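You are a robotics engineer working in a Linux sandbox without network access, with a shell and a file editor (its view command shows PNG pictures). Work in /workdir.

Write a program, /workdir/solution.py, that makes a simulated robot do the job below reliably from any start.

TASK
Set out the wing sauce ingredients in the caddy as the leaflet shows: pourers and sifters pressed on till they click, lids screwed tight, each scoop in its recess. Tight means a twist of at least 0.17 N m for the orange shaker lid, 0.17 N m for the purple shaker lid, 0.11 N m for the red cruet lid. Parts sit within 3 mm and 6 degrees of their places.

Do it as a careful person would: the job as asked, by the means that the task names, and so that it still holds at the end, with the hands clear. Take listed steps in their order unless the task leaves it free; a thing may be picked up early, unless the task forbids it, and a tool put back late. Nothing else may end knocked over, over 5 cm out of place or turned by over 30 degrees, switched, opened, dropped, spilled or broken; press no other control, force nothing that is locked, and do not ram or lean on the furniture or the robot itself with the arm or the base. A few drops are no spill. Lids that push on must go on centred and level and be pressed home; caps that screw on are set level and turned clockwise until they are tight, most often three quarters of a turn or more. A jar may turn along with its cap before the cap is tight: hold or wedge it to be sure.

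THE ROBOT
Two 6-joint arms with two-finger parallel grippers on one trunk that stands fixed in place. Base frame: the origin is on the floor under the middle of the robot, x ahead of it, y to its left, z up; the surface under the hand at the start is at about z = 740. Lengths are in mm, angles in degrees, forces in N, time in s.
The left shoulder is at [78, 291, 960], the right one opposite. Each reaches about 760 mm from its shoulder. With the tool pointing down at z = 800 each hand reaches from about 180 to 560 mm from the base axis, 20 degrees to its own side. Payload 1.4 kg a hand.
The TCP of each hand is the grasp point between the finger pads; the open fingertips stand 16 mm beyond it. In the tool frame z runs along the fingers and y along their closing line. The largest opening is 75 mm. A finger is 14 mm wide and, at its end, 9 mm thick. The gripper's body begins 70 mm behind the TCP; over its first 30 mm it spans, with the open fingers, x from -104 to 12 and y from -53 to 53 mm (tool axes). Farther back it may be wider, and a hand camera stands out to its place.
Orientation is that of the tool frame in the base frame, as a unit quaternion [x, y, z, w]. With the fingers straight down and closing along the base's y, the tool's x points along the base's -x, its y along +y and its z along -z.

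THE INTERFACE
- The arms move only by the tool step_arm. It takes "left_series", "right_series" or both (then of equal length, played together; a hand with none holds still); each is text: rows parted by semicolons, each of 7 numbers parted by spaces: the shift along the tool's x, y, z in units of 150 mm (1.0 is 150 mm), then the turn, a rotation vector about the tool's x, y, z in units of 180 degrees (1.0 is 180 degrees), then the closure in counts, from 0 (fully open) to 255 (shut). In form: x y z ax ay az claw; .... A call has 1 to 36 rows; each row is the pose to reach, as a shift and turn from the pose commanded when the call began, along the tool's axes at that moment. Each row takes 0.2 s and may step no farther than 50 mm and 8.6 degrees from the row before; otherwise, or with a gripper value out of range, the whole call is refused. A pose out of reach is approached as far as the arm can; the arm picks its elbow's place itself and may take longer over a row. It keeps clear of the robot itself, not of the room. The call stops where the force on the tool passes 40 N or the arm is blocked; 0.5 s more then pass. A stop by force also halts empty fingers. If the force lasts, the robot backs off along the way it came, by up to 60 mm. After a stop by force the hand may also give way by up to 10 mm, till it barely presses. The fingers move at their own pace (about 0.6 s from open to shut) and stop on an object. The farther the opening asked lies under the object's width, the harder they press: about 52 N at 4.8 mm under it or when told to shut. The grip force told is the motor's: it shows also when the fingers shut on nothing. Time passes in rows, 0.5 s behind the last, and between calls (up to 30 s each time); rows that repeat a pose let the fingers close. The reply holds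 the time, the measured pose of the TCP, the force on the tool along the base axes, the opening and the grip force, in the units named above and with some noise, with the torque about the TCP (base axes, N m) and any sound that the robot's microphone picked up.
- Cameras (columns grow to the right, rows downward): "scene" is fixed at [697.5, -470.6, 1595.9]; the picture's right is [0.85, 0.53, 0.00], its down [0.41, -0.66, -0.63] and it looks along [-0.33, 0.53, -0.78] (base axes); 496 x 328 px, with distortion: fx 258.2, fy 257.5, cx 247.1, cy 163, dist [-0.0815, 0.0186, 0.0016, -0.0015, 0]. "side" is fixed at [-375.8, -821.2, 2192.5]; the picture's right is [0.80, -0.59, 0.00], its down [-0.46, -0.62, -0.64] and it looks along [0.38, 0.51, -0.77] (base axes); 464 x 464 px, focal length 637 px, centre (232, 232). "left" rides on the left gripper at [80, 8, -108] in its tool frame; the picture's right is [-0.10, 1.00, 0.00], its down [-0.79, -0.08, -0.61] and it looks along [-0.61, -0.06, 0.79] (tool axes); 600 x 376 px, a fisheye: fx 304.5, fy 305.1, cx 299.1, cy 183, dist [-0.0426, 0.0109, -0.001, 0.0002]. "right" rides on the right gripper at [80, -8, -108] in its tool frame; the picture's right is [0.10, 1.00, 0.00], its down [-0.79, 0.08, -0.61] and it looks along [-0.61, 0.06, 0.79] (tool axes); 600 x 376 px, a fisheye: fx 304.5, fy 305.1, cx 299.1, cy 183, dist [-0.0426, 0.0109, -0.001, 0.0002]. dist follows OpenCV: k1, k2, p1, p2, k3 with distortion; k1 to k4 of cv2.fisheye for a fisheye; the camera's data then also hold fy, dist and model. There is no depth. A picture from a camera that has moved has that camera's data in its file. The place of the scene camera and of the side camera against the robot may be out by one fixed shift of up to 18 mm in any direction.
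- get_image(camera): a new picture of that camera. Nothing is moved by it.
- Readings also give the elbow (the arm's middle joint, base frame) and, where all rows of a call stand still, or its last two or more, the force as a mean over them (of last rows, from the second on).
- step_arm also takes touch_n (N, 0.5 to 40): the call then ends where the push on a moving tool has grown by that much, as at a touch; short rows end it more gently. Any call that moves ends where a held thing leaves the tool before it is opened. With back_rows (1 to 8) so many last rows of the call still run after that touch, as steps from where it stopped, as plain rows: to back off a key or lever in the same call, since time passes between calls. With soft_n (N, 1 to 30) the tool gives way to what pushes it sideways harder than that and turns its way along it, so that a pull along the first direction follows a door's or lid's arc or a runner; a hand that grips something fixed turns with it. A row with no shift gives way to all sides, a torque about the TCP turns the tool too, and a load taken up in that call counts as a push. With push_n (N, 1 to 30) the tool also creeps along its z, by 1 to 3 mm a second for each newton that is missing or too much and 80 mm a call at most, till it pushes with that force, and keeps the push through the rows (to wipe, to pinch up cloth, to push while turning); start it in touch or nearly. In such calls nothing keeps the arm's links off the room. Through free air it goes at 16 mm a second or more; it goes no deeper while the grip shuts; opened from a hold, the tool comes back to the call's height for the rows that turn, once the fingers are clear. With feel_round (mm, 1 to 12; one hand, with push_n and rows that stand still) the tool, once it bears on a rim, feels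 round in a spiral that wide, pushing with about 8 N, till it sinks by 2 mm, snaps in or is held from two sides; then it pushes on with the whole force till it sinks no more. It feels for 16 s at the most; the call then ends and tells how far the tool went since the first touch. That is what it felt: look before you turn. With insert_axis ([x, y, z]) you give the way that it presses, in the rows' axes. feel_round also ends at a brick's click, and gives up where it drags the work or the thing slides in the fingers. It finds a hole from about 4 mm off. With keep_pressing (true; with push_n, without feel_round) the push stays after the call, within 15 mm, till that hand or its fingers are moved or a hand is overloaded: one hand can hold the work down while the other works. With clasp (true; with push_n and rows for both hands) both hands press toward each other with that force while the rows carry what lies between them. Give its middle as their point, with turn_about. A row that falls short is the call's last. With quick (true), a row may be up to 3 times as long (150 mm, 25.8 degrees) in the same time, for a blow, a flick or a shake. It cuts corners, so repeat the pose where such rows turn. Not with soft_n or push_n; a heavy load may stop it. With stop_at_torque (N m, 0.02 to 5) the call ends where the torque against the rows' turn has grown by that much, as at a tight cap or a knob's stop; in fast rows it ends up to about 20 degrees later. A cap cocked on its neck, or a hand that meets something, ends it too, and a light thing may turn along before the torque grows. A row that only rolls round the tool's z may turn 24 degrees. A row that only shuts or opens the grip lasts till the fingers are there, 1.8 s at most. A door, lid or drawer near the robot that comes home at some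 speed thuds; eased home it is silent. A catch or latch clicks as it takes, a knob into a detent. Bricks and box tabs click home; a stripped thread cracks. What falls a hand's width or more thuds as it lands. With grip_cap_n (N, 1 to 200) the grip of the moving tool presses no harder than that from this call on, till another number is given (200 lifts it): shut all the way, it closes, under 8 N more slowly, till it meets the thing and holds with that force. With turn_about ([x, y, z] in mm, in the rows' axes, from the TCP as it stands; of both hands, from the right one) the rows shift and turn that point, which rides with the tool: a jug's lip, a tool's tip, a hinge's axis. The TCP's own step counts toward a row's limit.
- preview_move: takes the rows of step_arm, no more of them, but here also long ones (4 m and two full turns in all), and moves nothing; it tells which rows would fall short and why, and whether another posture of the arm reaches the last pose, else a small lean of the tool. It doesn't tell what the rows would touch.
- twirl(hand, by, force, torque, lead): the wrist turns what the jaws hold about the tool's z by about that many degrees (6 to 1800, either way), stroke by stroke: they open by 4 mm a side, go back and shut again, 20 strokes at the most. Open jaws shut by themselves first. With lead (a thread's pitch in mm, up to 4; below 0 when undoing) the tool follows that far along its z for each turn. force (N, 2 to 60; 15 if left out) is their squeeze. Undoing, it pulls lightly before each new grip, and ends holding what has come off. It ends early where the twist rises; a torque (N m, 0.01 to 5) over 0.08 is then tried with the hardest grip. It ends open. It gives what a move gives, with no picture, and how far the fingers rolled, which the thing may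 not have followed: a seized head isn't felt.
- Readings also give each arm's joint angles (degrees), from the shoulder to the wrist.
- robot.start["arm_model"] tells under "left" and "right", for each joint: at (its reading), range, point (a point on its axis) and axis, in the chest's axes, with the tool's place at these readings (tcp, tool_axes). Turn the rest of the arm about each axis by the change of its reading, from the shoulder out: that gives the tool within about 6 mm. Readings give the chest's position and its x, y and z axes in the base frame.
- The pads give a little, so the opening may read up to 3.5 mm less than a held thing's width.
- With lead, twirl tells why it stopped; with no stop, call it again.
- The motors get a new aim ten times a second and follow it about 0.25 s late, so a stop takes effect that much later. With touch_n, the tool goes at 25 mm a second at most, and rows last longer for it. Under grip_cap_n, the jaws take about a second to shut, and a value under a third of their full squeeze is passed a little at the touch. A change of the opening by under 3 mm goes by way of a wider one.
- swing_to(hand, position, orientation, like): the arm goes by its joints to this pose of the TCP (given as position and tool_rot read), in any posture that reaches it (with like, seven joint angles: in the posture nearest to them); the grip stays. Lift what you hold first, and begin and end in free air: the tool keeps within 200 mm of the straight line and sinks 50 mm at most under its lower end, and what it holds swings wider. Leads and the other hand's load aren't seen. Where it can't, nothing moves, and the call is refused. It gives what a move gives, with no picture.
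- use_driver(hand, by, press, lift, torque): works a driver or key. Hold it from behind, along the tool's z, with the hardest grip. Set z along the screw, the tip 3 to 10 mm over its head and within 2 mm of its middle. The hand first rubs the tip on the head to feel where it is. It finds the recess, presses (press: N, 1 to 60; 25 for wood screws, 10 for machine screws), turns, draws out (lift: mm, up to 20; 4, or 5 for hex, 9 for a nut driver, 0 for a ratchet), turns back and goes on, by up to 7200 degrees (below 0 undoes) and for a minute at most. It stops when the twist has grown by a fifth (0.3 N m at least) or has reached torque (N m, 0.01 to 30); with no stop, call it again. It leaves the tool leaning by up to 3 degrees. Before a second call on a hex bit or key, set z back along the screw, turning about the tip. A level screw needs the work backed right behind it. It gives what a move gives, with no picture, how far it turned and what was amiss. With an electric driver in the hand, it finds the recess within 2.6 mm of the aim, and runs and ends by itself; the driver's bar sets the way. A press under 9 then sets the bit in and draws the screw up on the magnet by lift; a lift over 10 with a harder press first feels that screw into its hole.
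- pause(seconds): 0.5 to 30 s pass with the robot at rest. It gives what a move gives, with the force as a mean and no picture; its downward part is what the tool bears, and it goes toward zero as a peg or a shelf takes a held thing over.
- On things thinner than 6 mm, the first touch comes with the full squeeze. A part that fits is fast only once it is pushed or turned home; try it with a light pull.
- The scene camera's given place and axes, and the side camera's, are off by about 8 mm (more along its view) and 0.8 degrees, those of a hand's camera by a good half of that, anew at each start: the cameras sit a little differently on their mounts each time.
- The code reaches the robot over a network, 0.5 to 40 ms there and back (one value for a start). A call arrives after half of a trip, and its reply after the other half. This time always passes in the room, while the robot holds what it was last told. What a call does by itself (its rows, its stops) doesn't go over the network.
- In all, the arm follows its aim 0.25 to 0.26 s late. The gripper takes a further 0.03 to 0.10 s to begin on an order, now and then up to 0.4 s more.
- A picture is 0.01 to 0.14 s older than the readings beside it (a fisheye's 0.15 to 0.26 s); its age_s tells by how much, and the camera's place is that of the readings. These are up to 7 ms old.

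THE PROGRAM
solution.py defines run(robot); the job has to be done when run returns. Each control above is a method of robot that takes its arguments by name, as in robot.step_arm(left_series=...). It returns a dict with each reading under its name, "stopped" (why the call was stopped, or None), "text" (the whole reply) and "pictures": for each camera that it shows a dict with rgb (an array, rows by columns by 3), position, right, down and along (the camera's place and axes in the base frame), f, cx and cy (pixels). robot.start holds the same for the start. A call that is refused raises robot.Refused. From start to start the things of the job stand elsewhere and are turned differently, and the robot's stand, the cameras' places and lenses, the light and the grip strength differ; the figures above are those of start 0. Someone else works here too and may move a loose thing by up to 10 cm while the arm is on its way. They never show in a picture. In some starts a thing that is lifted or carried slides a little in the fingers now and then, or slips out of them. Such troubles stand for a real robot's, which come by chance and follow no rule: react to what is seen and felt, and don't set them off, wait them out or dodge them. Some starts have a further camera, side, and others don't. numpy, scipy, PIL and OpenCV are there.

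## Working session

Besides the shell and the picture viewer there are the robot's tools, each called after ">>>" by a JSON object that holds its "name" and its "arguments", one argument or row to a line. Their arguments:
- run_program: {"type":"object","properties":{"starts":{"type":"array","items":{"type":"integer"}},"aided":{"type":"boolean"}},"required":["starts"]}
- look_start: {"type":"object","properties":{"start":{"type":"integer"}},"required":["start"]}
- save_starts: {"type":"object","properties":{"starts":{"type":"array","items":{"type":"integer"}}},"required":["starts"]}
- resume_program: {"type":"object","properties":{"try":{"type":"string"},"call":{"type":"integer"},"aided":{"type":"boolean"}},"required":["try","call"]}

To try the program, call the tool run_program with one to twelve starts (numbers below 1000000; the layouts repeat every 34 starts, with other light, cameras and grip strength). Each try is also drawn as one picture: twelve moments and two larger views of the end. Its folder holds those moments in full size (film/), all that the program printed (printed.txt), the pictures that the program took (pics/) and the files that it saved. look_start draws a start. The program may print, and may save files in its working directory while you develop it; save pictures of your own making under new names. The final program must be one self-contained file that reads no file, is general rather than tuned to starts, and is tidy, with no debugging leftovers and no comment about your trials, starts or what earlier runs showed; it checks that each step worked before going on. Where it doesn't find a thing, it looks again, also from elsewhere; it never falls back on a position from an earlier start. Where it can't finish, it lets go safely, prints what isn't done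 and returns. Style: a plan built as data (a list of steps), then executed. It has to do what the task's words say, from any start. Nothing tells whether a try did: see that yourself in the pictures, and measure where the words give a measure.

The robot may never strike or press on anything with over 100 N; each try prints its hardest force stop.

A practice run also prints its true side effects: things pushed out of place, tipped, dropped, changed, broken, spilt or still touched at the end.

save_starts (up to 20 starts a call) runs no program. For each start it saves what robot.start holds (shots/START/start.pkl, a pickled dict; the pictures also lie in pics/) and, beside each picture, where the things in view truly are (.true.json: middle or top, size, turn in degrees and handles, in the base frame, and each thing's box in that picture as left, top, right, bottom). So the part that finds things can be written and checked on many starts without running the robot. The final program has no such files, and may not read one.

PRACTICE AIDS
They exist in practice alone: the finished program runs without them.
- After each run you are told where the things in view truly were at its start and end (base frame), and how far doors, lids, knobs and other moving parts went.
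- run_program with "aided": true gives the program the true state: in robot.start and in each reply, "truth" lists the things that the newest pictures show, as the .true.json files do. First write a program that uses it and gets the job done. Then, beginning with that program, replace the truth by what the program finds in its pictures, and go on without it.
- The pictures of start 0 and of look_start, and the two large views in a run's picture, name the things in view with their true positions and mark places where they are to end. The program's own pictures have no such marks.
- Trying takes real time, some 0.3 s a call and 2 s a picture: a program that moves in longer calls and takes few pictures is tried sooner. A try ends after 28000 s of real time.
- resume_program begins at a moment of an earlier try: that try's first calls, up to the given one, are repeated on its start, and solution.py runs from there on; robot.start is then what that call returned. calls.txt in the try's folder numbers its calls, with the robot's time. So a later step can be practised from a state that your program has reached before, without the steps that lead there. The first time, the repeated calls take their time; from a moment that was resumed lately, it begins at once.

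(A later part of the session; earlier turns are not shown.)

```bash
cd /workdir && cat src/06_room.py src/07_crew.py
```

```text
# ---------------------------------------------------------------------------- the room

TABLE_LOW, TABLE_HIGH = np.array([150.0, -540.0]), np.array([810.0, 780.0])
TALLEST = 135.0


def table_points(pitch):
    xs, ys = (np.arange(low, high, pitch) for low, high in zip(TABLE_LOW + pitch / 2, TABLE_HIGH))
    return np.stack(np.meshgrid(xs, ys, TABLE_Z), -1).reshape(-1, 3)


class Room:
    """Where things are. What stands in the caddy is kept in the caddy's frame and moves with it."""

    def __init__(self, calibration):
        self.calibration = calibration
        self.loose, self.seated, self.missing = {}, {}, {}
        self.trays, self.leaflet, self.vacated = [], None, []

    @property
    def caddy(self):
        return self.calibration.caddy

    def frames(self, skip=()):
        known = {**self.loose, **{name: self.caddy @ frame for name, frame in self.seated.items()}}
        return {name: frame for name, frame in known.items() if name not in skip}

    def forget(self, name):
        for known in (self.loose, self.seated, self.missing):
            known.pop(name, None)

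    def lose(self, name, place):
        self.forget(name)
        self.missing[name] = place

    def stack(self, frame):
        """The seated things on one upright with this frame."""
        return [name for name, seat in self.seated.items() if norm((self.caddy @ seat - frame)[:2, 3]) < 15]

    def imagine(self, seats):
        """The room as it will be with these things (name: frame in the caddy) seated too."""
        later = copy(self)
        later.loose = {name: frame for name, frame in self.loose.items() if name not in seats}
        later.seated = {**seats, **self.seated}
        return later

    def floors(self):
        return ([(pose(), Block(3000, 3000, 0, 0, TABLE_Z)), (self.caddy, CADDY_BLOCKS[0])]
                + [(tray, TRAY_FLOOR) for tray in self.trays])

    def level(self, places):
        """The height of the surface under each place."""
        under = np.concatenate([places[..., :2], np.full(places.shape[:-1] + (1,), TABLE_Z)], -1)
        return np.max([np.where(block.distance(apply(inverse(frame), under)) < 0.01, frame[2, 3] + block.high, 0)
                       for frame, block in self.floors()], 0)

    def stand(self, kind, frame):
        """A measured pose, set on the surface under it. Only a scoop may lie aslant."""
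        pitch = np.degrees(np.arcsin(frame[2, 1])) if kind.family == "scoop" else 0.0
        return pose(rz(yaw_of(frame)) @ rx(pitch), [*frame[:2, 3], self.level(frame[:3, 3])])

    def put(self, name, frame):
        self.forget(name)
        self.loose[name] = self.stand(KINDS[name], frame)

    def card(self):
        """The leaflet; while it is not found, all the room that it may take."""
        foot, width = (shift(560, 0, TABLE_Z), 3000) if self.leaflet is None else (self.leaflet, CARD_WIDTH + 8)
        return foot @ pose(ry(CARD_LEAN)), Block(200, width, 0, -100, CARD_HEIGHT + 5, x=98)

    def things(self, skip=()):
        return [(frame, block) for name, frame in self.frames(skip).items() for block in KINDS[name].solids]

    def walls(self, skip=()):
        """All that stands up from the floors."""
        return ([(pose(), block) for block in ROBOT_BLOCKS] + [(tray, TRAY_RIM) for tray in self.trays]
                + [self.card(), (self.caddy, CADDY_BLOCKS[1])] + self.things(skip))

    def obstacles(self, skip=()):
        return self.floors() + self.walls(skip)

    def overhead(self):
        """Obstacles for an arm that can't be sure where things stand."""
        return self.walls() + [(pose(), Block(3000, 3000, 0, 0, TABLE_Z + TALLEST))]

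    def cover(self, shot, skip=(), more=()):
        """Tells which points (camera's frame) lie behind something."""
        blocks = self.things(skip) + list(more) + [(pose(), ROBOT_BLOCKS[0])]

        def hidden(points):
            points, covered = apply(shot.camera, points), np.zeros(len(points), bool)
            for frame, block in blocks:
                back = inverse(frame)
                covered |= block.crosses(apply(back, shot.camera[:3, 3]), apply(back, points), 1.0)
            return covered
        return hidden


# ---------------------------------------------------------------------------- finding things

FOUND, SURE = 0.42, 0.64


def bamboo_colour(shots, caddy):
    """The deck's colour in one camera's pictures, where it has no glare."""
    deck = apply(caddy, [[x, y, DECK_Z] for x in range(-70, 150, 15) for y in (-70, -55, -40)])
    colours = np.vstack([sample(shot.rgb, shot.pixels(deck))[shot.quality(deck) > 0] for shot in shots])
    order = np.argsort(colours[:, 2] / colours[:, 0])
    return colours[order[len(order) // 10:len(order) // 2]].mean(0)


def likeness(kind, colours, bamboo):
    """How like the thing's colour these are, from 0 to 1; glare may pale it."""
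    best = 0
    for glare in (0.0, 0.15, 0.4):
        miss = np.log(np.maximum((colours + 8) / (bamboo + 8), 0.01) / (np.exp(kind.colour) + glare * np.array([1, 1.3, 2])))
        light = miss.mean(-1, keepdims=True)
        best = np.maximum(best, (1 - 0.6 * glare) / (1 + ((miss - light) ** 2).sum(-1) / 0.12 + light[..., 0] ** 2 / 0.7))
    return best


def window(shot, pitch, least):
    """A raster over the part of the table that a picture shows well."""
    points = table_points(30)
    shown = points[shot.quality(points) > least, :2]
    return Grid(shown.min(0) - 30, shown.max(0) + 30, pitch) if len(shown) else None


def distinct(hints, apart, count):
    """The best supported places among (score, frame) hints from several pictures."""
    chosen, places = [], np.array([frame[:2, 3] for _, frame in hints]).reshape(-1, 2)
    scores = np.array([score for score, _ in hints])
    backing = [score + 0.3 * np.sort(scores[norm(places - place) < apart])[-4:].sum() for score, place in zip(scores, places)]
    for index in np.argsort(backing)[::-1]:
        if all(norm(places[index] - frame[:2, 3]) > apart for frame in chosen) and len(chosen) < count:
            chosen.append(hints[index][1])
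    return chosen


def examine(model, points, frame, sigma, shots, judge=lambda shot, frame: 1.0):
    """How well the pictures that show a place best bear out a model there, and the pose they give it."""
    views = sorted(((shot.quality(apply(frame, points)).mean(), k) for k, shot in enumerate(shots)), reverse=True)
    results = []
    for quality, index in views[:4]:
        shot = shots[index]
        if len(results) == 2 and max(results[0][0], results[1][0]) < 0.3:
            break
        if quality > max(0.15, 0.4 * views[0][0]):
            fit = locate(shot, model, inverse(shot.camera) @ frame, sigma)
            found = shot.camera @ fit.frame
            results.append((fit.support * min(1, 2 * fit.seen) * judge(shot, found), quality, found))
    if not results:
        return 0.0, frame
    merits, qualities, frames = (np.array(column) for column in zip(*results))
    weights = qualities * (merits + 0.01) ** 3
    return (0.6 * merits.max() + 0.4 * merits @ qualities / (qualities.sum() + 0.1),
            frame @ from_twist(weights @ twist(inverse(frame) @ frames) / weights.sum()))


def find_furniture(room, shots):
    """Finds the two trays and the leaflet."""
    for model, height, yaws, count in ((tray_edges, 12, np.arange(0, 180, 4), 2), (leaflet_edges, 0, np.arange(-20, 21, 2), 1)):
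        edges, grid = model(None), Grid(TABLE_LOW - 60, TABLE_HIGH + 60, 4.0)
        off_caddy = CADDY_BLOCKS[0].distance(apply(inverse(room.caddy), np.dstack([grid.xy, np.full(grid.shape, TABLE_Z)]))) > 20
        off_caddy &= (count == 2) | (grid.xy[..., 0] > room.caddy[0, 3] + 100)
        hints = [hint for shot in shots
                 for hint in sweep(shot, edges[edges.places[:, 2] == height], grid, TABLE_Z, yaws, 1.2, 3, off_caddy)]
        sigma = np.array([7, 7 if count == 2 else 25, 3, 0.4, 0.4, 2])
        results = [examine(model, edges.places[edges.places[:, 2] < 100], frame, sigma, shots)
                   for frame in distinct(hints, 30, 8)]
        found = []
        for merit, frame in sorted(results, key=lambda result: -result[0]):
            if merit > 0.55 and len(found) < count and all(norm(frame[:2, 3] - other[:2, 3]) > 200 for other in found):
                found.append(pose(rz(yaw_of(frame)), [*frame[:2, 3], TABLE_Z]))
        if count == 2:
            room.trays = found
        elif found:
            room.leaflet = found[0]


def hints_of(kind, shot, room, allowed):
    """Places in one picture with the thing's colour and its rims."""
    grid, body = window(shot, 1.6, 0.3), kind.drawn[0][0]
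    if grid is None:
        return []
    colours = cv2.GaussianBlur(grid.view(shot, TABLE_Z + 3 + body.high)[0], (0, 0), body.width / 14)[::2, ::2]
    cells = np.dstack([grid.xy[::2, ::2], np.full(colours.shape[:2], TABLE_Z)])
    quality = shot.quality(cells.reshape(-1, 3) + [0, 0, kind.top / 2]).reshape(cells.shape[:2])
    favour = cv2.resize(likeness(kind, colours, shot.bamboo) * allowed(cells) * np.minimum(quality / 0.4, 1), grid.shape[::-1])
    yaws = np.arange(0, 90, 15) if kind.period == 90 else [0]
    return sweep(shot, kind.rims(len(yaws) == 1), grid, TABLE_Z + 3, yaws, 0.6, 3, favour)


def weigh_up(kind, frame, shots, room):
    """The merit of a hint, and the pose that the pictures give the thing there."""
    frame = pose(frame[:3, :3], [*frame[:2, 3], room.level(frame[:3, 3])])
    body = kind.drawn[0][0]
    points = np.vstack([block.outline(6)[0] for block, _, _, _ in kind.drawn])
    frames = [frame]
    if kind.period:
        grid = Grid(frame[:2, 3] - 110 * kind.period / 360 - 20, frame[:2, 3] + 110 * kind.period / 360 + 20, 1.6)
        near = np.exp(-norm(grid.xy - frame[:2, 3]) ** 2 / 200)
        best = sorted(shots, key=lambda shot: -shot.quality(apply(frame, points[:6])).mean())[:3]
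        turns = [hint for shot in best
                 for hint in sweep(shot, kind.rims(False), grid, frame[2, 3], np.arange(0, kind.period, 5), 1.0, 1, near)]
        frames = [frame] if kind.period == 90 or not turns else []
        for _, turned in sorted(turns, key=lambda hint: -hint[0]):
            if len(frames) < 2 and all(abs(wrap(yaw_of(turned) - yaw_of(other), kind.period)) > 10 for other in frames):
                frames.append(turned)

    def judge(shot, found):
        patch = apply(found, disc(0.65 * body.width, 0, body.high).outline(16)[0])
        return np.sqrt(likeness(kind, np.median(sample(shot.rgb, shot.pixels(patch)), 0), shot.bamboo))
    lean = 3.0 if kind.family == "scoop" else 0.4
    sigma = np.array([5, 5, 3, lean, 0.4, 4 if kind.period else 0.01])
    return max((examine(kind.edges, points, frame, sigma, shots, judge) for frame in frames), key=lambda found: found[0])


def find_things(room, names, shots, in_caddy=False):
    """Enters those of these things into the room that the pictures show."""
    card, block = room.card()

    def allowed(places):
        off_caddy = CADDY_BLOCKS[0].distance(apply(inverse(room.caddy), places)) > 4
        return (off_caddy | in_caddy) & ((block.distance(apply(inverse(card), places)) > 4) | (room.leaflet is None))

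    leads, places = [], []
    for row, name in enumerate(names):
        kind = KINDS[name]
        for hint in distinct([hint for shot in shots for hint in hints_of(kind, shot, room, allowed)], 14, 6):
            merit, frame = weigh_up(kind, hint, shots, room)
            heart = room.stand(kind, frame)[:3, 3] + 5 * UP
            if merit > FOUND and all(block.distance(apply(inverse(at), heart)) > 4 for at, block in room.things(names)):
                column = next((k for k, place in enumerate(places) if norm(place - heart) < 22), len(places))
                places[column:column + 1] = [heart]
                leads.append((merit, row, column, frame))
                if merit > SURE - 0.08 * (kind.family == "bottle") and kind.family != "scoop":
                    break
    merits, frames = np.zeros((len(names), len(places))), {}
    for merit, row, column, frame in sorted(leads, key=lambda lead: lead[0]):
        merits[row, column], frames[row, column] = merit - FOUND / 2, frame
    for row, column in zip(*linear_sum_assignment(merits, maximize=True)):
        if (row, column) in frames:
            room.put(names[row], frames[row, column])
# ---------------------------------------------------------------------------- moving and looking

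CADDY_CORNERS = np.array([[x, y, DECK_Z] for x in (-150, 0, 150) for y in (-100, 100)], float)
VIEW_NOISE = np.diag(np.square([0.5, 0.5, 0.5, 0.1, 0.1, 0.1]))


class Crew:
    """The two arms, of which one works while the other waits aside, and what they know of the room."""

    def __init__(self, robot):
        self.calibration = Calibration()
        self.room = Room(self.calibration)
        self.arms = {hand: Arm(robot, hand, self.calibration) for hand in SIDE}
        self.rng = np.random.default_rng(0)
        self.parked, self.surveyed, self.bamboo = set(), False, {}
        self.arm, self.held, self.doubt = self.arms["right"], None, 0.0

    def go(self, arm, tool, obstacles=None, load=None):
        """Takes a hand to a pose by a free way; load holds the balls of what it carries."""
        obstacles = obstacles or (self.room.obstacles() if self.surveyed else self.room.overhead())
        balls = hand_balls(max(arm.opening, 75 * (1 - arm.closure / 255)))
        way = route(arm.hand, arm.tool, tool, balls if load is None else np.vstack([balls, load]), obstacles,
                    load is not None)
        if way is None:
            raise Setback("there is no free way")
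        self.parked.discard(arm.hand)
        arm.move(way)

    def park(self, hand):
        if hand not in self.parked:
            heading = 63 * SIDE[hand]
            self.go(self.arms[hand], tool_pose(shoulder(hand) + rz(heading) @ [250, 0, 40], heading, 0))
            self.parked.add(hand)

    def use(self, hand):
        for other in SIDE:
            if other != hand:
                self.park(other)
        self.arm = self.arms[hand]
        return self.arm

    def viewpoints(self, arm):
        """Poses high over the table, drawn by chance, and where each puts the camera."""
        stances = self.rng.uniform([170, -130, 890, -85, -25], [620, 680, 1120, 85, 45], (2500, 5))
        tools = tools_of(arm.hand, stances * [1, SIDE[arm.hand], 1, 1, 1])
        tools = tools[reach_margin(arm.hand, tools) > 0]
        tools = tools[clearance(arm.hand, tools, hand_balls(75), self.room.overhead()) > 30]
        return tools, tools @ self.calibration.mount[arm.hand]

    def look_from(self, arm, tool):
        arm.closure = 0
        self.go(arm, tool, self.room.overhead() if arm.tool[2, 3] > TABLE_Z + TALLEST + 30 else None)
        return arm.look()

    def see_caddy(self, shot, hidden=None):
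        """Corrects the calibration by the caddy in a picture; gives the fit if it shows."""
        view, covariance = self.calibration.expect(shot)
        fit = locate(shot, caddy_edges, view, covariance + VIEW_NOISE, hidden)
        if fit.support < 0.56 or fit.seen < 0.08 or fit.surprise > 5:
            return None
        self.calibration.update(shot, fit)
        shot.camera = self.calibration.camera(shot.hand, shot.joints, shot.play)
        return fit

    def calibrate(self, arm, sightings):
        """Looks at the caddy from postures that differ widely, and adds what it sees to the sightings."""
        tools, cameras = self.viewpoints(arm)
        joints, shots, count = joints_for(arm.hand, tools), [], 0
        middle = table_points(60)[norm(table_points(60)[:, :2] - [420, 110]) < 260]
        while count < 6:
            if len(shots) == 14:
                raise Setback("the caddy is not in sight")
            shown = arm.lens.quality(apply(self.room.caddy, CADDY_CORNERS) if sightings else middle, cameras)
            shown = np.minimum(shown, 0.7).mean(1)
            novelty = np.min([norm((joints - shot.joints) * [2, 1, 1, 1, 1, 0.7]) for shot in shots] or [shown], 0)
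            shot = self.look_from(arm, tools[np.argmax(novelty * (shown > 0.85 * shown.max()))])
            shots.append(shot)
            fit = (count >= 2 and self.see_caddy(shot)) or find_caddy(shot)
            if fit is not None:
                count += 1
                sightings.append((shot, fit))
                self.calibration.start_over(sightings)
        self.calibration.mount[arm.hand] = find_mount(shots)
        cover_gripper(arm.lens, self.calibration.mount[arm.hand])
        self.bring_up_to_date(shots)
        self.bamboo[arm.hand] = bamboo_colour(shots, self.room.caddy)
        return shots

    def bring_up_to_date(self, shots):
        for shot in shots:
            shot.camera = self.calibration.camera(shot.hand, shot.joints, shot.play)
            shot.bamboo = self.bamboo.get(shot.hand)
            cover_gripper(shot, self.calibration.mount[shot.hand])

    def scan(self, arm, points, shots, most):
        """Takes more pictures, till each of the points shows well in two."""
        tools, cameras = self.viewpoints(arm)
        shown, chosen = np.minimum(arm.lens.quality(points, cameras), 0.7), []
        best = np.sort([np.zeros(len(points))] * 2 + [np.minimum(shot.quality(points), 0.7) for shot in shots], 0)[-2:]
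        for _ in range(most):
            gains = (np.maximum(np.sqrt(shown) - np.sqrt(best[1]), 0) + 0.4 * np.maximum(shown - best[0], 0)).mean(1)
            if chosen and gains.max() < 0.015:
                break
            chosen.append(gains.argmax())
            best = np.sort(np.vstack([best, shown[chosen[-1]]]), 0)[-2:]
        return [self.look_from(arm, tools[k]) for k in sorted(chosen, key=lambda k: SIDE[arm.hand] * tools[k, 1, 3])]

    def open_table(self, hand, beyond=0):
        """Points on a hand's half of the table round the caddy, but not on it."""
        points = table_points(30)
        ahead, aside = (points - self.room.caddy[:3, 3])[:, :2].T * [[1], [SIDE[hand]]]
        off_caddy = CADDY_BLOCKS[0].distance(apply(inverse(self.room.caddy), points)) > 0
        return points[off_caddy & (np.abs(ahead - 45) < 265 + beyond) & (aside > -30) & (aside < 530 + beyond)]

    def survey(self):
        """Calibrates both arms and finds all that stands on the table."""
        sightings, shots = [], []
        for hand in ("right", "left"):
            arm = self.use(hand)
            shots += self.calibrate(arm, sightings)
            self.bring_up_to_date(shots)
            shots += self.scan(arm, self.open_table(hand), shots, 6)
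        self.bring_up_to_date(shots)
        find_furniture(self.room, shots)
        find_things(self.room, list(KINDS), shots)
        for hand in ("left", "right") * 2:
            missing = [name for name in KINDS if name not in self.room.loose]
            if missing or len(self.room.trays) < 2 or self.room.leaflet is None:
                more = self.scan(self.use(hand), self.open_table(hand, 100), [], 5)
                shots = shots[-20:] + more
                self.bring_up_to_date(shots)
                if len(self.room.trays) < 2 or self.room.leaflet is None:
                    find_furniture(self.room, shots)
                find_things(self.room, missing, more)
        self.surveyed = True

    def search(self, name):
        """Looks for a thing anew: round where it was last seen, then all over the table."""
        last, points = self.room.missing.get(name), table_points(25)
        hands = sorted(SIDE, key=lambda hand: 0 if last is None else norm(shoulder(hand) - last))
        tours = [] if last is None else [(hands[0], points[norm((points - last)[:, :2]) < far], 3) for far in (130, 250)]
        for hand, area, most in tours + [(hand, self.open_table(hand, 100), 6) for hand in hands]:
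            shots = self.scan(self.use(hand), area, [], most)
            self.bring_up_to_date(shots)
            find_things(self.room, [name], shots, in_caddy=True)
            if name in self.room.loose:
                return
        raise Setback("it is nowhere in sight")

    def cover(self, shot, name=""):
        """What hides the thing of this name in a picture; without a name, what hides the caddy."""
        more = [(self.room.caddy, block) for block in CADDY_BLOCKS if name]
        if self.held is not None and self.held.kind.name != name:
            more += [(self.arm.tool @ self.held.frame, block) for block in self.held.kind.solids]
        return self.room.cover(shot, [name], more)

    def look(self, need_caddy=False):
        """A picture by the hand at work, with the calibration corrected by the caddy in it."""
        shot = self.arm.look()
        if self.see_caddy(shot, self.cover(shot)) is None and need_caddy:
            self.calibration.loosen(6, 2)
            if self.see_caddy(shot, self.cover(shot)) is None:
                raise Setback("the caddy does not show where it should be")
        return shot

    def see(self, shot, track, base, doubt=None):
        return track.see(shot, base, self.cover(shot, track.kind.name), doubt)


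class Track:
    """A thing's pose in some frame of reference, refined picture by picture.

    A doubt holds four deviations: sideways, upward, in lean and in yaw.
    """

    def __init__(self, name, frame, doubt):
        self.kind, self.frame = KINDS[name], frame
        self.covariance = self.spread(doubt)

    def spread(self, doubt):
        sideways, upward, lean, yaw = doubt
        return np.diag(np.square([sideways, sideways, upward, lean, lean, yaw if self.kind.period else 0.01]))

    def see(self, shot, base, hidden, doubt=None):
        """Tells whether the picture shows the thing. With a doubt, it may have moved by that much."""
        view = inverse(shot.camera) @ base @ self.frame
        prior, slack = self.covariance + self.spread((0.3, 0.3, 0.1, 0.2)), self.spread((0.6, 0.6, 0.1, 0.5))
        fit = locate(shot, self.kind.edges, view, prior + slack, hidden)
        if doubt is not None:
            wide = self.spread(doubt)
            other = locate(shot, self.kind.edges, view, prior + wide, hidden)
            other = locate(shot, self.kind.edges, other.frame, 0.1 * wide + slack, hidden)
            if other.support > fit.support + 0.08:
                fit, prior = other, prior + wide
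        self.shown, self.support = fit.seen, fit.support
        if fit.support < 0.48 or fit.seen < 0.2:
            return False
        ray = np.r_[inverse(fit.frame)[:3, 3], 0, 0, 0]
        noise = np.linalg.inv(fit.information / 2 + np.eye(6) / 400) + 0.008 ** 2 * np.outer(ray, ray)
        gain = prior @ np.linalg.inv(prior + noise)
        self.frame = self.frame @ from_twist(gain @ twist(inverse(view) @ fit.frame))
        self.covariance = prior - gain @ prior
        self.covariance = (self.covariance + self.covariance.T) / 2
        return True
```

```bash
cd /workdir && cat src/08_holds.py src/09_handling.py
```

```text
# ---------------------------------------------------------------------------- choosing holds

TILTS = np.array([-20, -10, 0, 10, 20, 26, 32, 37, 41, 45, 48, 52, 57, 62, 67])
SIGHT_BALLS = np.array([[80 * part, 0, 9 - 117 * part, 10 - 6 * part] for part in (0.25, 0.4, 0.55, 0.7)])
DETOUR = 2.5


def grip_pose(point, heading, tilt):
    """The tool with its pads round the upright through a point, and its fingertips level with that point."""
    tool, lean = tool_pose(np.zeros(3), heading, tilt), np.radians(tilt)
    tool[..., :3, 3] = point + 7 * (np.cos(lean) + np.abs(np.sin(lean)))[..., None] * UP - apply(tool, GRIP_POINT)
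    return tool


def least_gap(balls, obstacles):
    return min((block.distance(apply(inverse(frame), balls[:, :3])) - balls[:, 3]).min() for frame, block in obstacles)


@lru_cache(maxsize=None)
class Holds:
    """Every way to hold a thing, as tool poses in its frame. Holds that its symmetry makes alike share a group."""

    def __init__(self, kind):
        rows = np.array([(*point, width, tilt, heading) for point, width, headings in kind.grips
                         for tilt in TILTS for heading in headings or range(0, 360, 10)], float)
        tools = grip_pose(rows[:, :3], rows[:, 5], rows[:, 4])
        fits = [least_gap(hand_balls(width + 1.2), [(inverse(tool), block) for block in kind.solids]) > -0.3
                for tool, width in zip(tools, rows[:, 3])]
        rows, self.tools = rows[fits], tools[fits]
        self.points, self.widths = rows[:, :3], rows[:, 3]
        self.openings = self.widths + (16 if kind.family == "bottle" else 11)
        self.rises = kind.top - self.points[:, 2] + 25
        self.costs = 1.2 * (self.widths > self.widths.min())
        self.groups = np.unique(np.c_[rows[:, :5], rows[:, 5] % (kind.period or 1)], axis=0, return_inverse=True)[1].ravel()

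    def leg(self, taking, leaving):
        """The cost of each hold (last axis) for taking the thing up at one place and leaving it at another."""
        best = np.full((self.groups.max() + 1,) + leaving.shape[:-1], np.inf)
        np.minimum.at(best, self.groups, leaving.T)
        return taking + best[self.groups].T


def strain(room, hand, tools, openings, skip, pressing=False):
    """How awkward each tool pose is; infinite where the arm can't take it."""
    reach = np.minimum(reach_margin(hand, tools), reach_margin(hand, raised(tools, 50)))
    costs, openings = np.full(len(tools), np.inf), np.broadcast_to(openings, len(tools))
    for opening in np.unique(openings[reach > -3.5]):
        chosen = (reach > -3.5) & (openings == opening)
        able, balls = tools[chosen], hand_balls(opening)
        tips = np.median(apply(able, balls[:2, :3])[..., 2].min(1)) - balls[0, 3]
        steps = [(frame, block) for frame, block in room.floors() if frame[2, 3] + block.high > tips + 5]
        gap = np.minimum(clearance(hand, able, balls, room.walls(skip) + steps, 25.0),
                         clearance(hand, able, BODY_BALLS, room.floors(), 25.0) + 2)
        sight = clearance(hand, able, SIGHT_BALLS, room.things(skip) + [(room.caddy, CADDY_BLOCKS[1])], 0.0)
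        heading, tilt = stance_of(hand, able)[:, 3:].T
        costs[chosen] = (np.where(gap > 1, 50 / (np.abs(gap) + 2) ** 2, np.inf) + 1.5 * np.clip(-sight / 8, 0, 1)
                         + (np.maximum(6 - reach[chosen], 0) / 8) ** 2 + 0.3 * (heading / 90) ** 2
                         + (1.5 if pressing else 0.6) * ((tilt - 8) / 45) ** 2)
    return costs


def hold_costs(room, name, frame, pressing=False, hands=SIDE):
    """For each hand, the cost of each hold on a thing that stands at this frame."""
    holds, skip = Holds(KINDS[name]), [name] + room.stack(frame)
    return np.array([strain(room, hand, frame @ holds.tools, holds.openings, skip, pressing) + holds.costs
                     for hand in hands])


def free_spots(room, name, rng):
    """Frames at which a thing can wait: on the deck, on the trays, or where another one stood."""
    kind, walls = KINDS[name], room.walls([name])
    recesses = [(room.caddy, block) for block in RECESSES]
    feet = np.vstack([replace(block, high=-1).outline(8)[0] for block in kind.solids if block.low == 0])
    areas = [apply(room.caddy, rng.uniform([-140, -70, 0], [140, -10, 0], (250, 3)))]
    areas += [apply(tray, rng.uniform([-130, -90, 0], [130, 90, 0], (60, 3))) for tray in room.trays]
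    if kind.family != "scoop" and room.vacated:
        areas.append(np.array(room.vacated))
    spots = []
    for places, most in zip(areas, (20, 10, 10, 6)):
        found = []
        for place in places:
            frame = pose(rz(rng.uniform(0, kind.period)), [*place[:2], room.level(place)])
            under = apply(frame, feet)
            if (len(found) < most and (room.level(under) == frame[2, 3]).all()
                    and least_gap(np.c_[under, np.zeros(len(under))], recesses) > 4
                    and least_gap(block_balls(kind.solids, frame), walls) > 10):
                found.append(frame)
        spots += found
    return spots


def choose_way(room, name, leaving, rng, later=None):
    """The cheapest (cost, hand, spot) to get a thing to where its holds cost this much.

    spot is where it has to be set down on the way, or None. With later, it waits there till the room is like that.
    """
    holds, taking = Holds(KINDS[name]), hold_costs(room, name, room.frames()[name])
    direct = holds.leg(taking, leaving).min(1) + (np.inf if later else 0)
    best = direct.min(), list(SIDE)[direct.argmin()], None
    if best[0] > DETOUR + 2:
        for spot in free_spots(room, name, rng):
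            there = hold_costs(room, name, spot)
            first = holds.leg(taking, there).min(1)
            if first.min() + DETOUR < best[0]:
                cost = first.min() + DETOUR + holds.leg(hold_costs(later, name, spot) if later else there, leaving).min()
                if cost < best[0]:
                    best = cost, list(SIDE)[first.argmin()], spot
    return best


def choose_strokes(room, name, rng, doubt):
    """The cheapest (cost, hand, tilt, first heading, last heading) for turning a seated lid clockwise."""
    kind, frame = KINDS[name], room.frames()[name]
    point, best = apply(frame, kind.grips[0][0]), (np.inf,)
    for hand in SIDE:
        headings = bearing(hand, point) + np.arange(-100, 101, 5)
        tools = grip_pose(point, *np.meshgrid(headings, TILTS))
        costs = strain(room, hand, tools.reshape(-1, 4, 4), kind.grips[0][1] + 11, room.stack(frame), True)
        for span in (20, 30, 40, 60, 80, 100, 120):
            worst = sliding_window_view(costs.reshape(len(TILTS), -1), span // 5 + 1, 1).max(-1) + 80 / span
            worst += rng.uniform(0, doubt, worst.shape)
            row, column = np.unravel_index(worst.argmin(), worst.shape)
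            best = min(best, (worst.min(), hand, TILTS[row], headings[column] + span, headings[column]))
    if not np.isfinite(best[0]):
        raise Setback("no hand can turn it")
    return best
# ---------------------------------------------------------------------------- handling

SLIDE = (4, 4, 4, 4)


def review(crew, name):
    """Finds a thing again from close by, and what stands round it; gives its track."""
    room, shot, before = crew.room, crew.look(), crew.room.frames()[name]
    lean = 2.5 if KINDS[name].family == "scoop" else 0.3
    track = Track(name, before, (3.5, 2.5, lean, 3))
    if not crew.see(shot, track, pose(), (8, 4, lean, 8)):
        room.lose(name, before[:3, 3])
        raise Setback("it is not where it was")
    offset = (track.frame - before)[:3, 3] * [1, 1, 0]
    for other, frame in list(room.loose.items()):
        if other != name and norm((frame - before)[:3, 3]) < 170:
            neighbour = Track(other, shift(*offset / 2) @ frame, (3.5, 1, 0.3, 2))
            if crew.see(shot, neighbour, raised(pose(), track.frame[2, 3] - before[2, 3])) and neighbour.shown > 0.5:
                room.put(other, neighbour.frame)
    for index, tray in enumerate(room.trays):
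        if TRAY_RIM.distance(apply(inverse(tray), before[:3, 3])) < 120:
            expected = inverse(shot.camera) @ shift(*offset[:2] / 2, track.frame[2, 3] - before[2, 3]) @ tray
            fit = locate(shot, tray_edges, expected, np.array([3.5, 3.5, 1, 0.2, 0.2, 0.7]), room.cover(shot))
            if fit.support > 0.6 and fit.seen > 0.1:
                room.trays[index] = pose(rz(yaw_of(shot.camera @ fit.frame)), [*apply(shot.camera, fit.frame[:3, 3])[:2], TABLE_Z])
    if name in room.loose:
        room.put(name, track.frame)
    return track


def close_on(crew, track, tool_at, rise, width):
    """Lowers the open hand from over a thing, looks once more and grips it; tool_at gives the pose for its frame."""
    arm = crew.arm
    arm.settle(raised(tool_at(track.frame), rise - 14), 1.6, tries=3)
    arm.slide(raised(tool_at(track.frame), 5), 60)
    if not crew.see(arm.look(), track, pose(), (3, 2, 1, 3)) and track.shown > 0.3:
        crew.room.lose(track.kind.name, track.frame[:3, 3])
        raise Setback("it is no longer under the hand")
    tool = tool_at(track.frame)
    arm.settle(raised(tool, 4), 1.2, tries=3)
    for _ in range(2):
        if arm.tool[2, 3] > tool[2, 3] + 1.2:
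            arm.bear(tool, 0)
    if arm.tool[2, 3] > tool[2, 3] + 3.5:
        raise Setback("a finger stands on something")
    arm.grip(0)
    if not -5 < arm.opening - width < 2.5:
        raise Setback("the grip missed")


def take(crew, name, hand, leaving):
    """Lifts a thing by a hold that suits the place it goes to, where its holds cost this much."""
    room, holds, arm, chosen = crew.room, Holds(KINDS[name]), crew.use(hand), None
    whim = crew.rng.uniform(0, crew.doubt, len(holds.tools))
    for _ in range(3):
        frame = room.frames()[name]
        costs = holds.leg(hold_costs(room, name, frame, hands=[hand])[0], leaving) + whim
        if not np.isfinite(costs.min()):
            raise Setback("no hold is free")
        if chosen is not None and costs[chosen] < costs.min() + 0.5:
            break
        chosen = costs.argmin()
        arm.aim_fingers(holds.openings[chosen])
        crew.go(arm, raised(frame @ holds.tools[chosen], holds.rises[chosen]))
        track = review(crew, name)

    def tool_at(seen):
        level = room.stand(track.kind, seen)
        level[:3, 3] += apply(seen, holds.points[chosen]) - apply(level, holds.points[chosen])
        return level @ holds.tools[chosen]
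    close_on(crew, track, tool_at, holds.rises[chosen], holds.widths[chosen])
    track.frame = inverse(arm.tool) @ track.frame
    track.frame[1, 3] -= apply(track.frame, holds.points[chosen])[1]
    track.covariance += track.spread((0.5, 0.3, 0.3, 2))
    crew.see(arm.look(), track, arm.tool, (2, 2, 2, 4))
    track.width, track.opening, track.rise = arm.opening, holds.openings[chosen], holds.rises[chosen]
    track.origin, crew.held, arm.weight = room.frames()[name], track, track.kind.weight
    if name in room.loose:
        room.vacated.append(track.origin[:3, 3])
    room.forget(name)
    arm.slide(raised(arm.tool, 35), 70)
    check_hold(crew)


def check_hold(crew):
    if abs(crew.arm.opening - crew.held.width) > 4:
        raise Setback("it slipped out of the fingers")


class Placing:
    """Sets the held thing on a seat (caddy's frame), into which it sinks by entry from the rim."""

    def __init__(self, crew, seat, entry=0.0, host=""):
        self.crew, self.arm, self.held, self.room = crew, crew.arm, crew.held, crew.room
        self.entry, self.host = entry, host
        seats = seat @ pose(rz(np.arange(0, 360, self.held.kind.period or 5)))
        costs = strain(self.room, self.arm.hand, self.room.caddy @ seats @ inverse(self.held.frame), self.held.opening,
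                       self.room.stack(self.room.caddy @ seat), bool(host))
        self.seat = seats[np.argmin(costs + crew.rng.uniform(0, crew.doubt, len(costs)))]
        self.possible = np.isfinite(costs.min())

    def tool(self, height):
        return raised(self.room.caddy @ self.seat, height) @ inverse(self.held.frame)

    @property
    def offset(self):
        """The held thing's twist from its seat."""
        return twist(inverse(self.room.caddy @ self.seat) @ self.arm.tool @ self.held.frame)

    def look(self, host=None):
        check_hold(self.crew)
        shot = self.crew.look(need_caddy=self.entry > 0 and host is not None)
        self.crew.see(shot, self.held, self.arm.tool, SLIDE)
        if host and self.crew.see(shot, host, self.room.caddy):
            self.seat = shift(*(host.frame[:2, 3] - self.seat[:2, 3]), 0) @ self.seat

    def approach(self):
        host = self.host and Track(self.host, self.room.seated[self.host], (0.6, 0.1, 0.1, 1))
        self.crew.go(self.arm, self.tool(self.entry + 35), load=block_balls(self.held.kind.solids, self.held.frame))
        self.look(host)
        self.arm.slide(self.tool(self.entry + 10), 60)
        self.look(host)
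        if self.entry:
            self.arm.settle(self.tool(self.entry + 4), 0.7, self.held.frame[:3, 3])

    def descend(self):
        """Goes down till the thing bears on something; gives its height over the seat."""
        aim = self.offset[2]
        while self.offset[2] - aim < 3.6 and aim > -14:
            aim = max(aim - 5, self.offset[2] - 6)
            self.arm.bear(self.tool(aim), 0)
            check_hold(self.crew)
        return self.offset[2]

    def sink(self):
        """Down to the seat; where the thing stops on the rim, it is rubbed round to find the way in."""
        for radius in (4, 6, None):
            height = self.descend()
            if height < max(0.4 * self.entry, 2.5) or "snap" in self.arm.heard:
                return
            if radius:
                self.arm.stir(self.tool(height - 2), radius, 2.0)
        if height > self.entry - 2:
            raise Setback("it does not go in")

    def press(self):
        height, strength = self.offset[2], self.arm.strength()
        for push in np.minimum([4, 7, 9, 11, 13, 15, 17, 20], strength):
            if "snap" in self.arm.heard or not self.arm.bear(self.tool(min(height, 1) - 1), push):
                break
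        self.arm.bear(self.tool(min(height, 0)), 0)
        if "snap" not in self.arm.heard:
            raise Setback("it does not click")

    def let_go(self):
        """Opens the hand and lifts it clear; gives where the thing is in the caddy's frame."""
        arm, held = self.arm, self.held
        arm.weight = 0.0
        arm.bear(self.tool(self.offset[2] - 0.5), 0)
        frame = inverse(self.room.caddy) @ arm.tool @ held.frame
        arm.grip(held.opening)
        self.crew.held = None
        return frame

    def withdraw(self):
        self.arm.slide(raised(self.arm.tool, self.held.rise), 70)


def set_down(crew, spot):
    """Sets the held thing down on a flat spot."""
    placing = Placing(crew, inverse(crew.room.caddy) @ spot)
    if not placing.possible:
        raise Setback("the hand can't set it down")
    placing.approach()
    if placing.descend() > 9:
        raise Setback("something is in the way")
    crew.room.put(placing.held.kind.name, crew.room.caddy @ placing.let_go())
    placing.withdraw()


def move_on(crew, name, leaving, later=None):
    """Takes a thing up, or one leg nearer to where its holds cost this much; tells whether it is still held."""
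    if name not in crew.room.frames():
        crew.search(name)
    cost, hand, spot = choose_way(crew.room, name, leaving, crew.rng, later)
    if not np.isfinite(cost):
        raise Setback("no hand can bring it there")
    costs = leaving if spot is None else hold_costs(crew.room, name, spot)
    take(crew, name, hand, costs[list(SIDE).index(hand)])
    if spot is not None:
        set_down(crew, spot)
    return spot is None


def bring(crew, step):
    """Fetches the step's thing and lowers it to its seat; gives the placing, with the thing still held."""
    room = crew.room
    for _ in range(4):
        seat = step.seat(room.seated)
        if crew.held is not None or move_on(crew, step.name, hold_costs(room, step.name, room.caddy @ seat, bool(step.host))):
            placing = Placing(crew, seat, step.entry, step.host)
            if placing.possible:
                placing.approach()
                crew.arm.heard = ""
                placing.sink()
                return placing
            set_down(crew, crew.held.origin)
    raise Setback("it does not get to its seat")


def leave(crew, step, placing):
    """Lets go of a thing on its seat and looks at how it sits."""
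    frame = placing.let_go()
    crew.room.seated[step.name] = seat = placing.seat
    placing.withdraw()
    track = Track(step.name, pose(rz(yaw_of(frame)), [*seat[:3, 3]]), (1, 0.5, 0.3, 2))
    seen = crew.see(crew.look(), track, crew.room.caddy, (3, 4, 3, 3))
    miss = twist(inverse(seat) @ track.frame)
    if seen and norm(miss[:3]) < 3.5:
        crew.room.seated[step.name] = pose(rz(yaw_of(track.frame)), [*track.frame[:2, 3], seat[2, 3]])
    return seen, miss


def set_in(crew, step):
    """A bottle into its well, or a scoop into its recess."""
    placing = bring(crew, step)
    seen, miss = leave(crew, step, placing)
    if seen and (norm(miss[:3]) > 3.5 or norm(miss[3:]) > 6):
        crew.room.seated[step.name] = placing.seat @ from_twist(miss)
        raise Setback("it does not sit right")


def press_on(crew, step):
    """A pourer or a sifter onto its bottle, till it clicks."""
    placing = bring(crew, step)
    placing.press()
    leave(crew, step, placing)


def screw_on(crew, step):
    """A lid onto its bottle, and tight."""
    if crew.held is not None or step.name not in crew.room.seated:
        leave(crew, step, bring(crew, step))
    tighten(crew, step)


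def tighten(crew, step):
    """Turns a lid stroke by stroke about its upright till the twist is well over the one asked for."""
    room, (point, width, _) = crew.room, KINDS[step.name].grips[0]
    _, hand, tilt, first, last = choose_strokes(room, step.name, crew.rng, crew.doubt)
    arm, rise = crew.use(hand), KINDS[step.name].top - point[2] + 25
    arm.aim_fingers(width + 11)
    crew.go(arm, raised(grip_pose(apply(room.frames()[step.name], point), first, tilt), rise))
    track = review(crew, step.name)
    close_on(crew, track, lambda frame: grip_pose(apply(frame, point), first, tilt), rise, width)
    axis, turned = apply(track.frame, point), 0.0

    def tool(heading):
        return grip_pose(axis - UP * min(turned / 120, 4), heading, tilt)
    while turned < 1100:
        heading, twists = first, [0.0]
        while heading > last and np.mean(twists[-2:]) < 2.2 * step.twist and twists[-1] < 3 * step.twist:
            stride = min(8 if max(twists[-2:]) < 0.085 else 2, heading - last)
            heading, turned = heading - stride, turned + stride
            if not arm.bear(tool(heading), 2, 60):
                raise Setback(arm.stop)
            twists.append(arm.moment[2])
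        heading = heading_of(arm.tool)
        if twists[-1] > 2.2 * step.twist:
            break
        arm.bear(tool(heading), 0)
        arm.grip(width + 11)
        arm.move(tool(np.linspace(heading, heading + wrap(first - heading), 25)[1:]), 150)
        arm.settle(tool(first), 1.3, tries=3)
        arm.grip(0)
        if not -5 < arm.opening - width < 2.5:
            raise Setback("the grip missed")
    else:
        raise Setback("it does not get tight")
    arm.bear(tool(heading), 0)
    arm.bear(tool(heading_of(arm.tool) + 4.5), 0)
    arm.grip(width + 11)
    arm.slide(raised(arm.tool, rise), 70)


def recover(crew):
    """After a setback: sees whether the hand still holds its thing, and lifts it clear."""
    arm = crew.arm
    if crew.held is not None and abs(arm.opening - crew.held.width) > 4:
        crew.room.lose(crew.held.kind.name, apply(arm.tool, crew.held.frame[:3, 3]))
        crew.held, arm.weight = None, 0.0
    if crew.held is None and arm.closure == 255:
        arm.grip(arm.opening + 11)
    for height in (40, 20):
        try:
            return arm.slide(raised(arm.tool, height), 60)
        except Setback:
            continue
```

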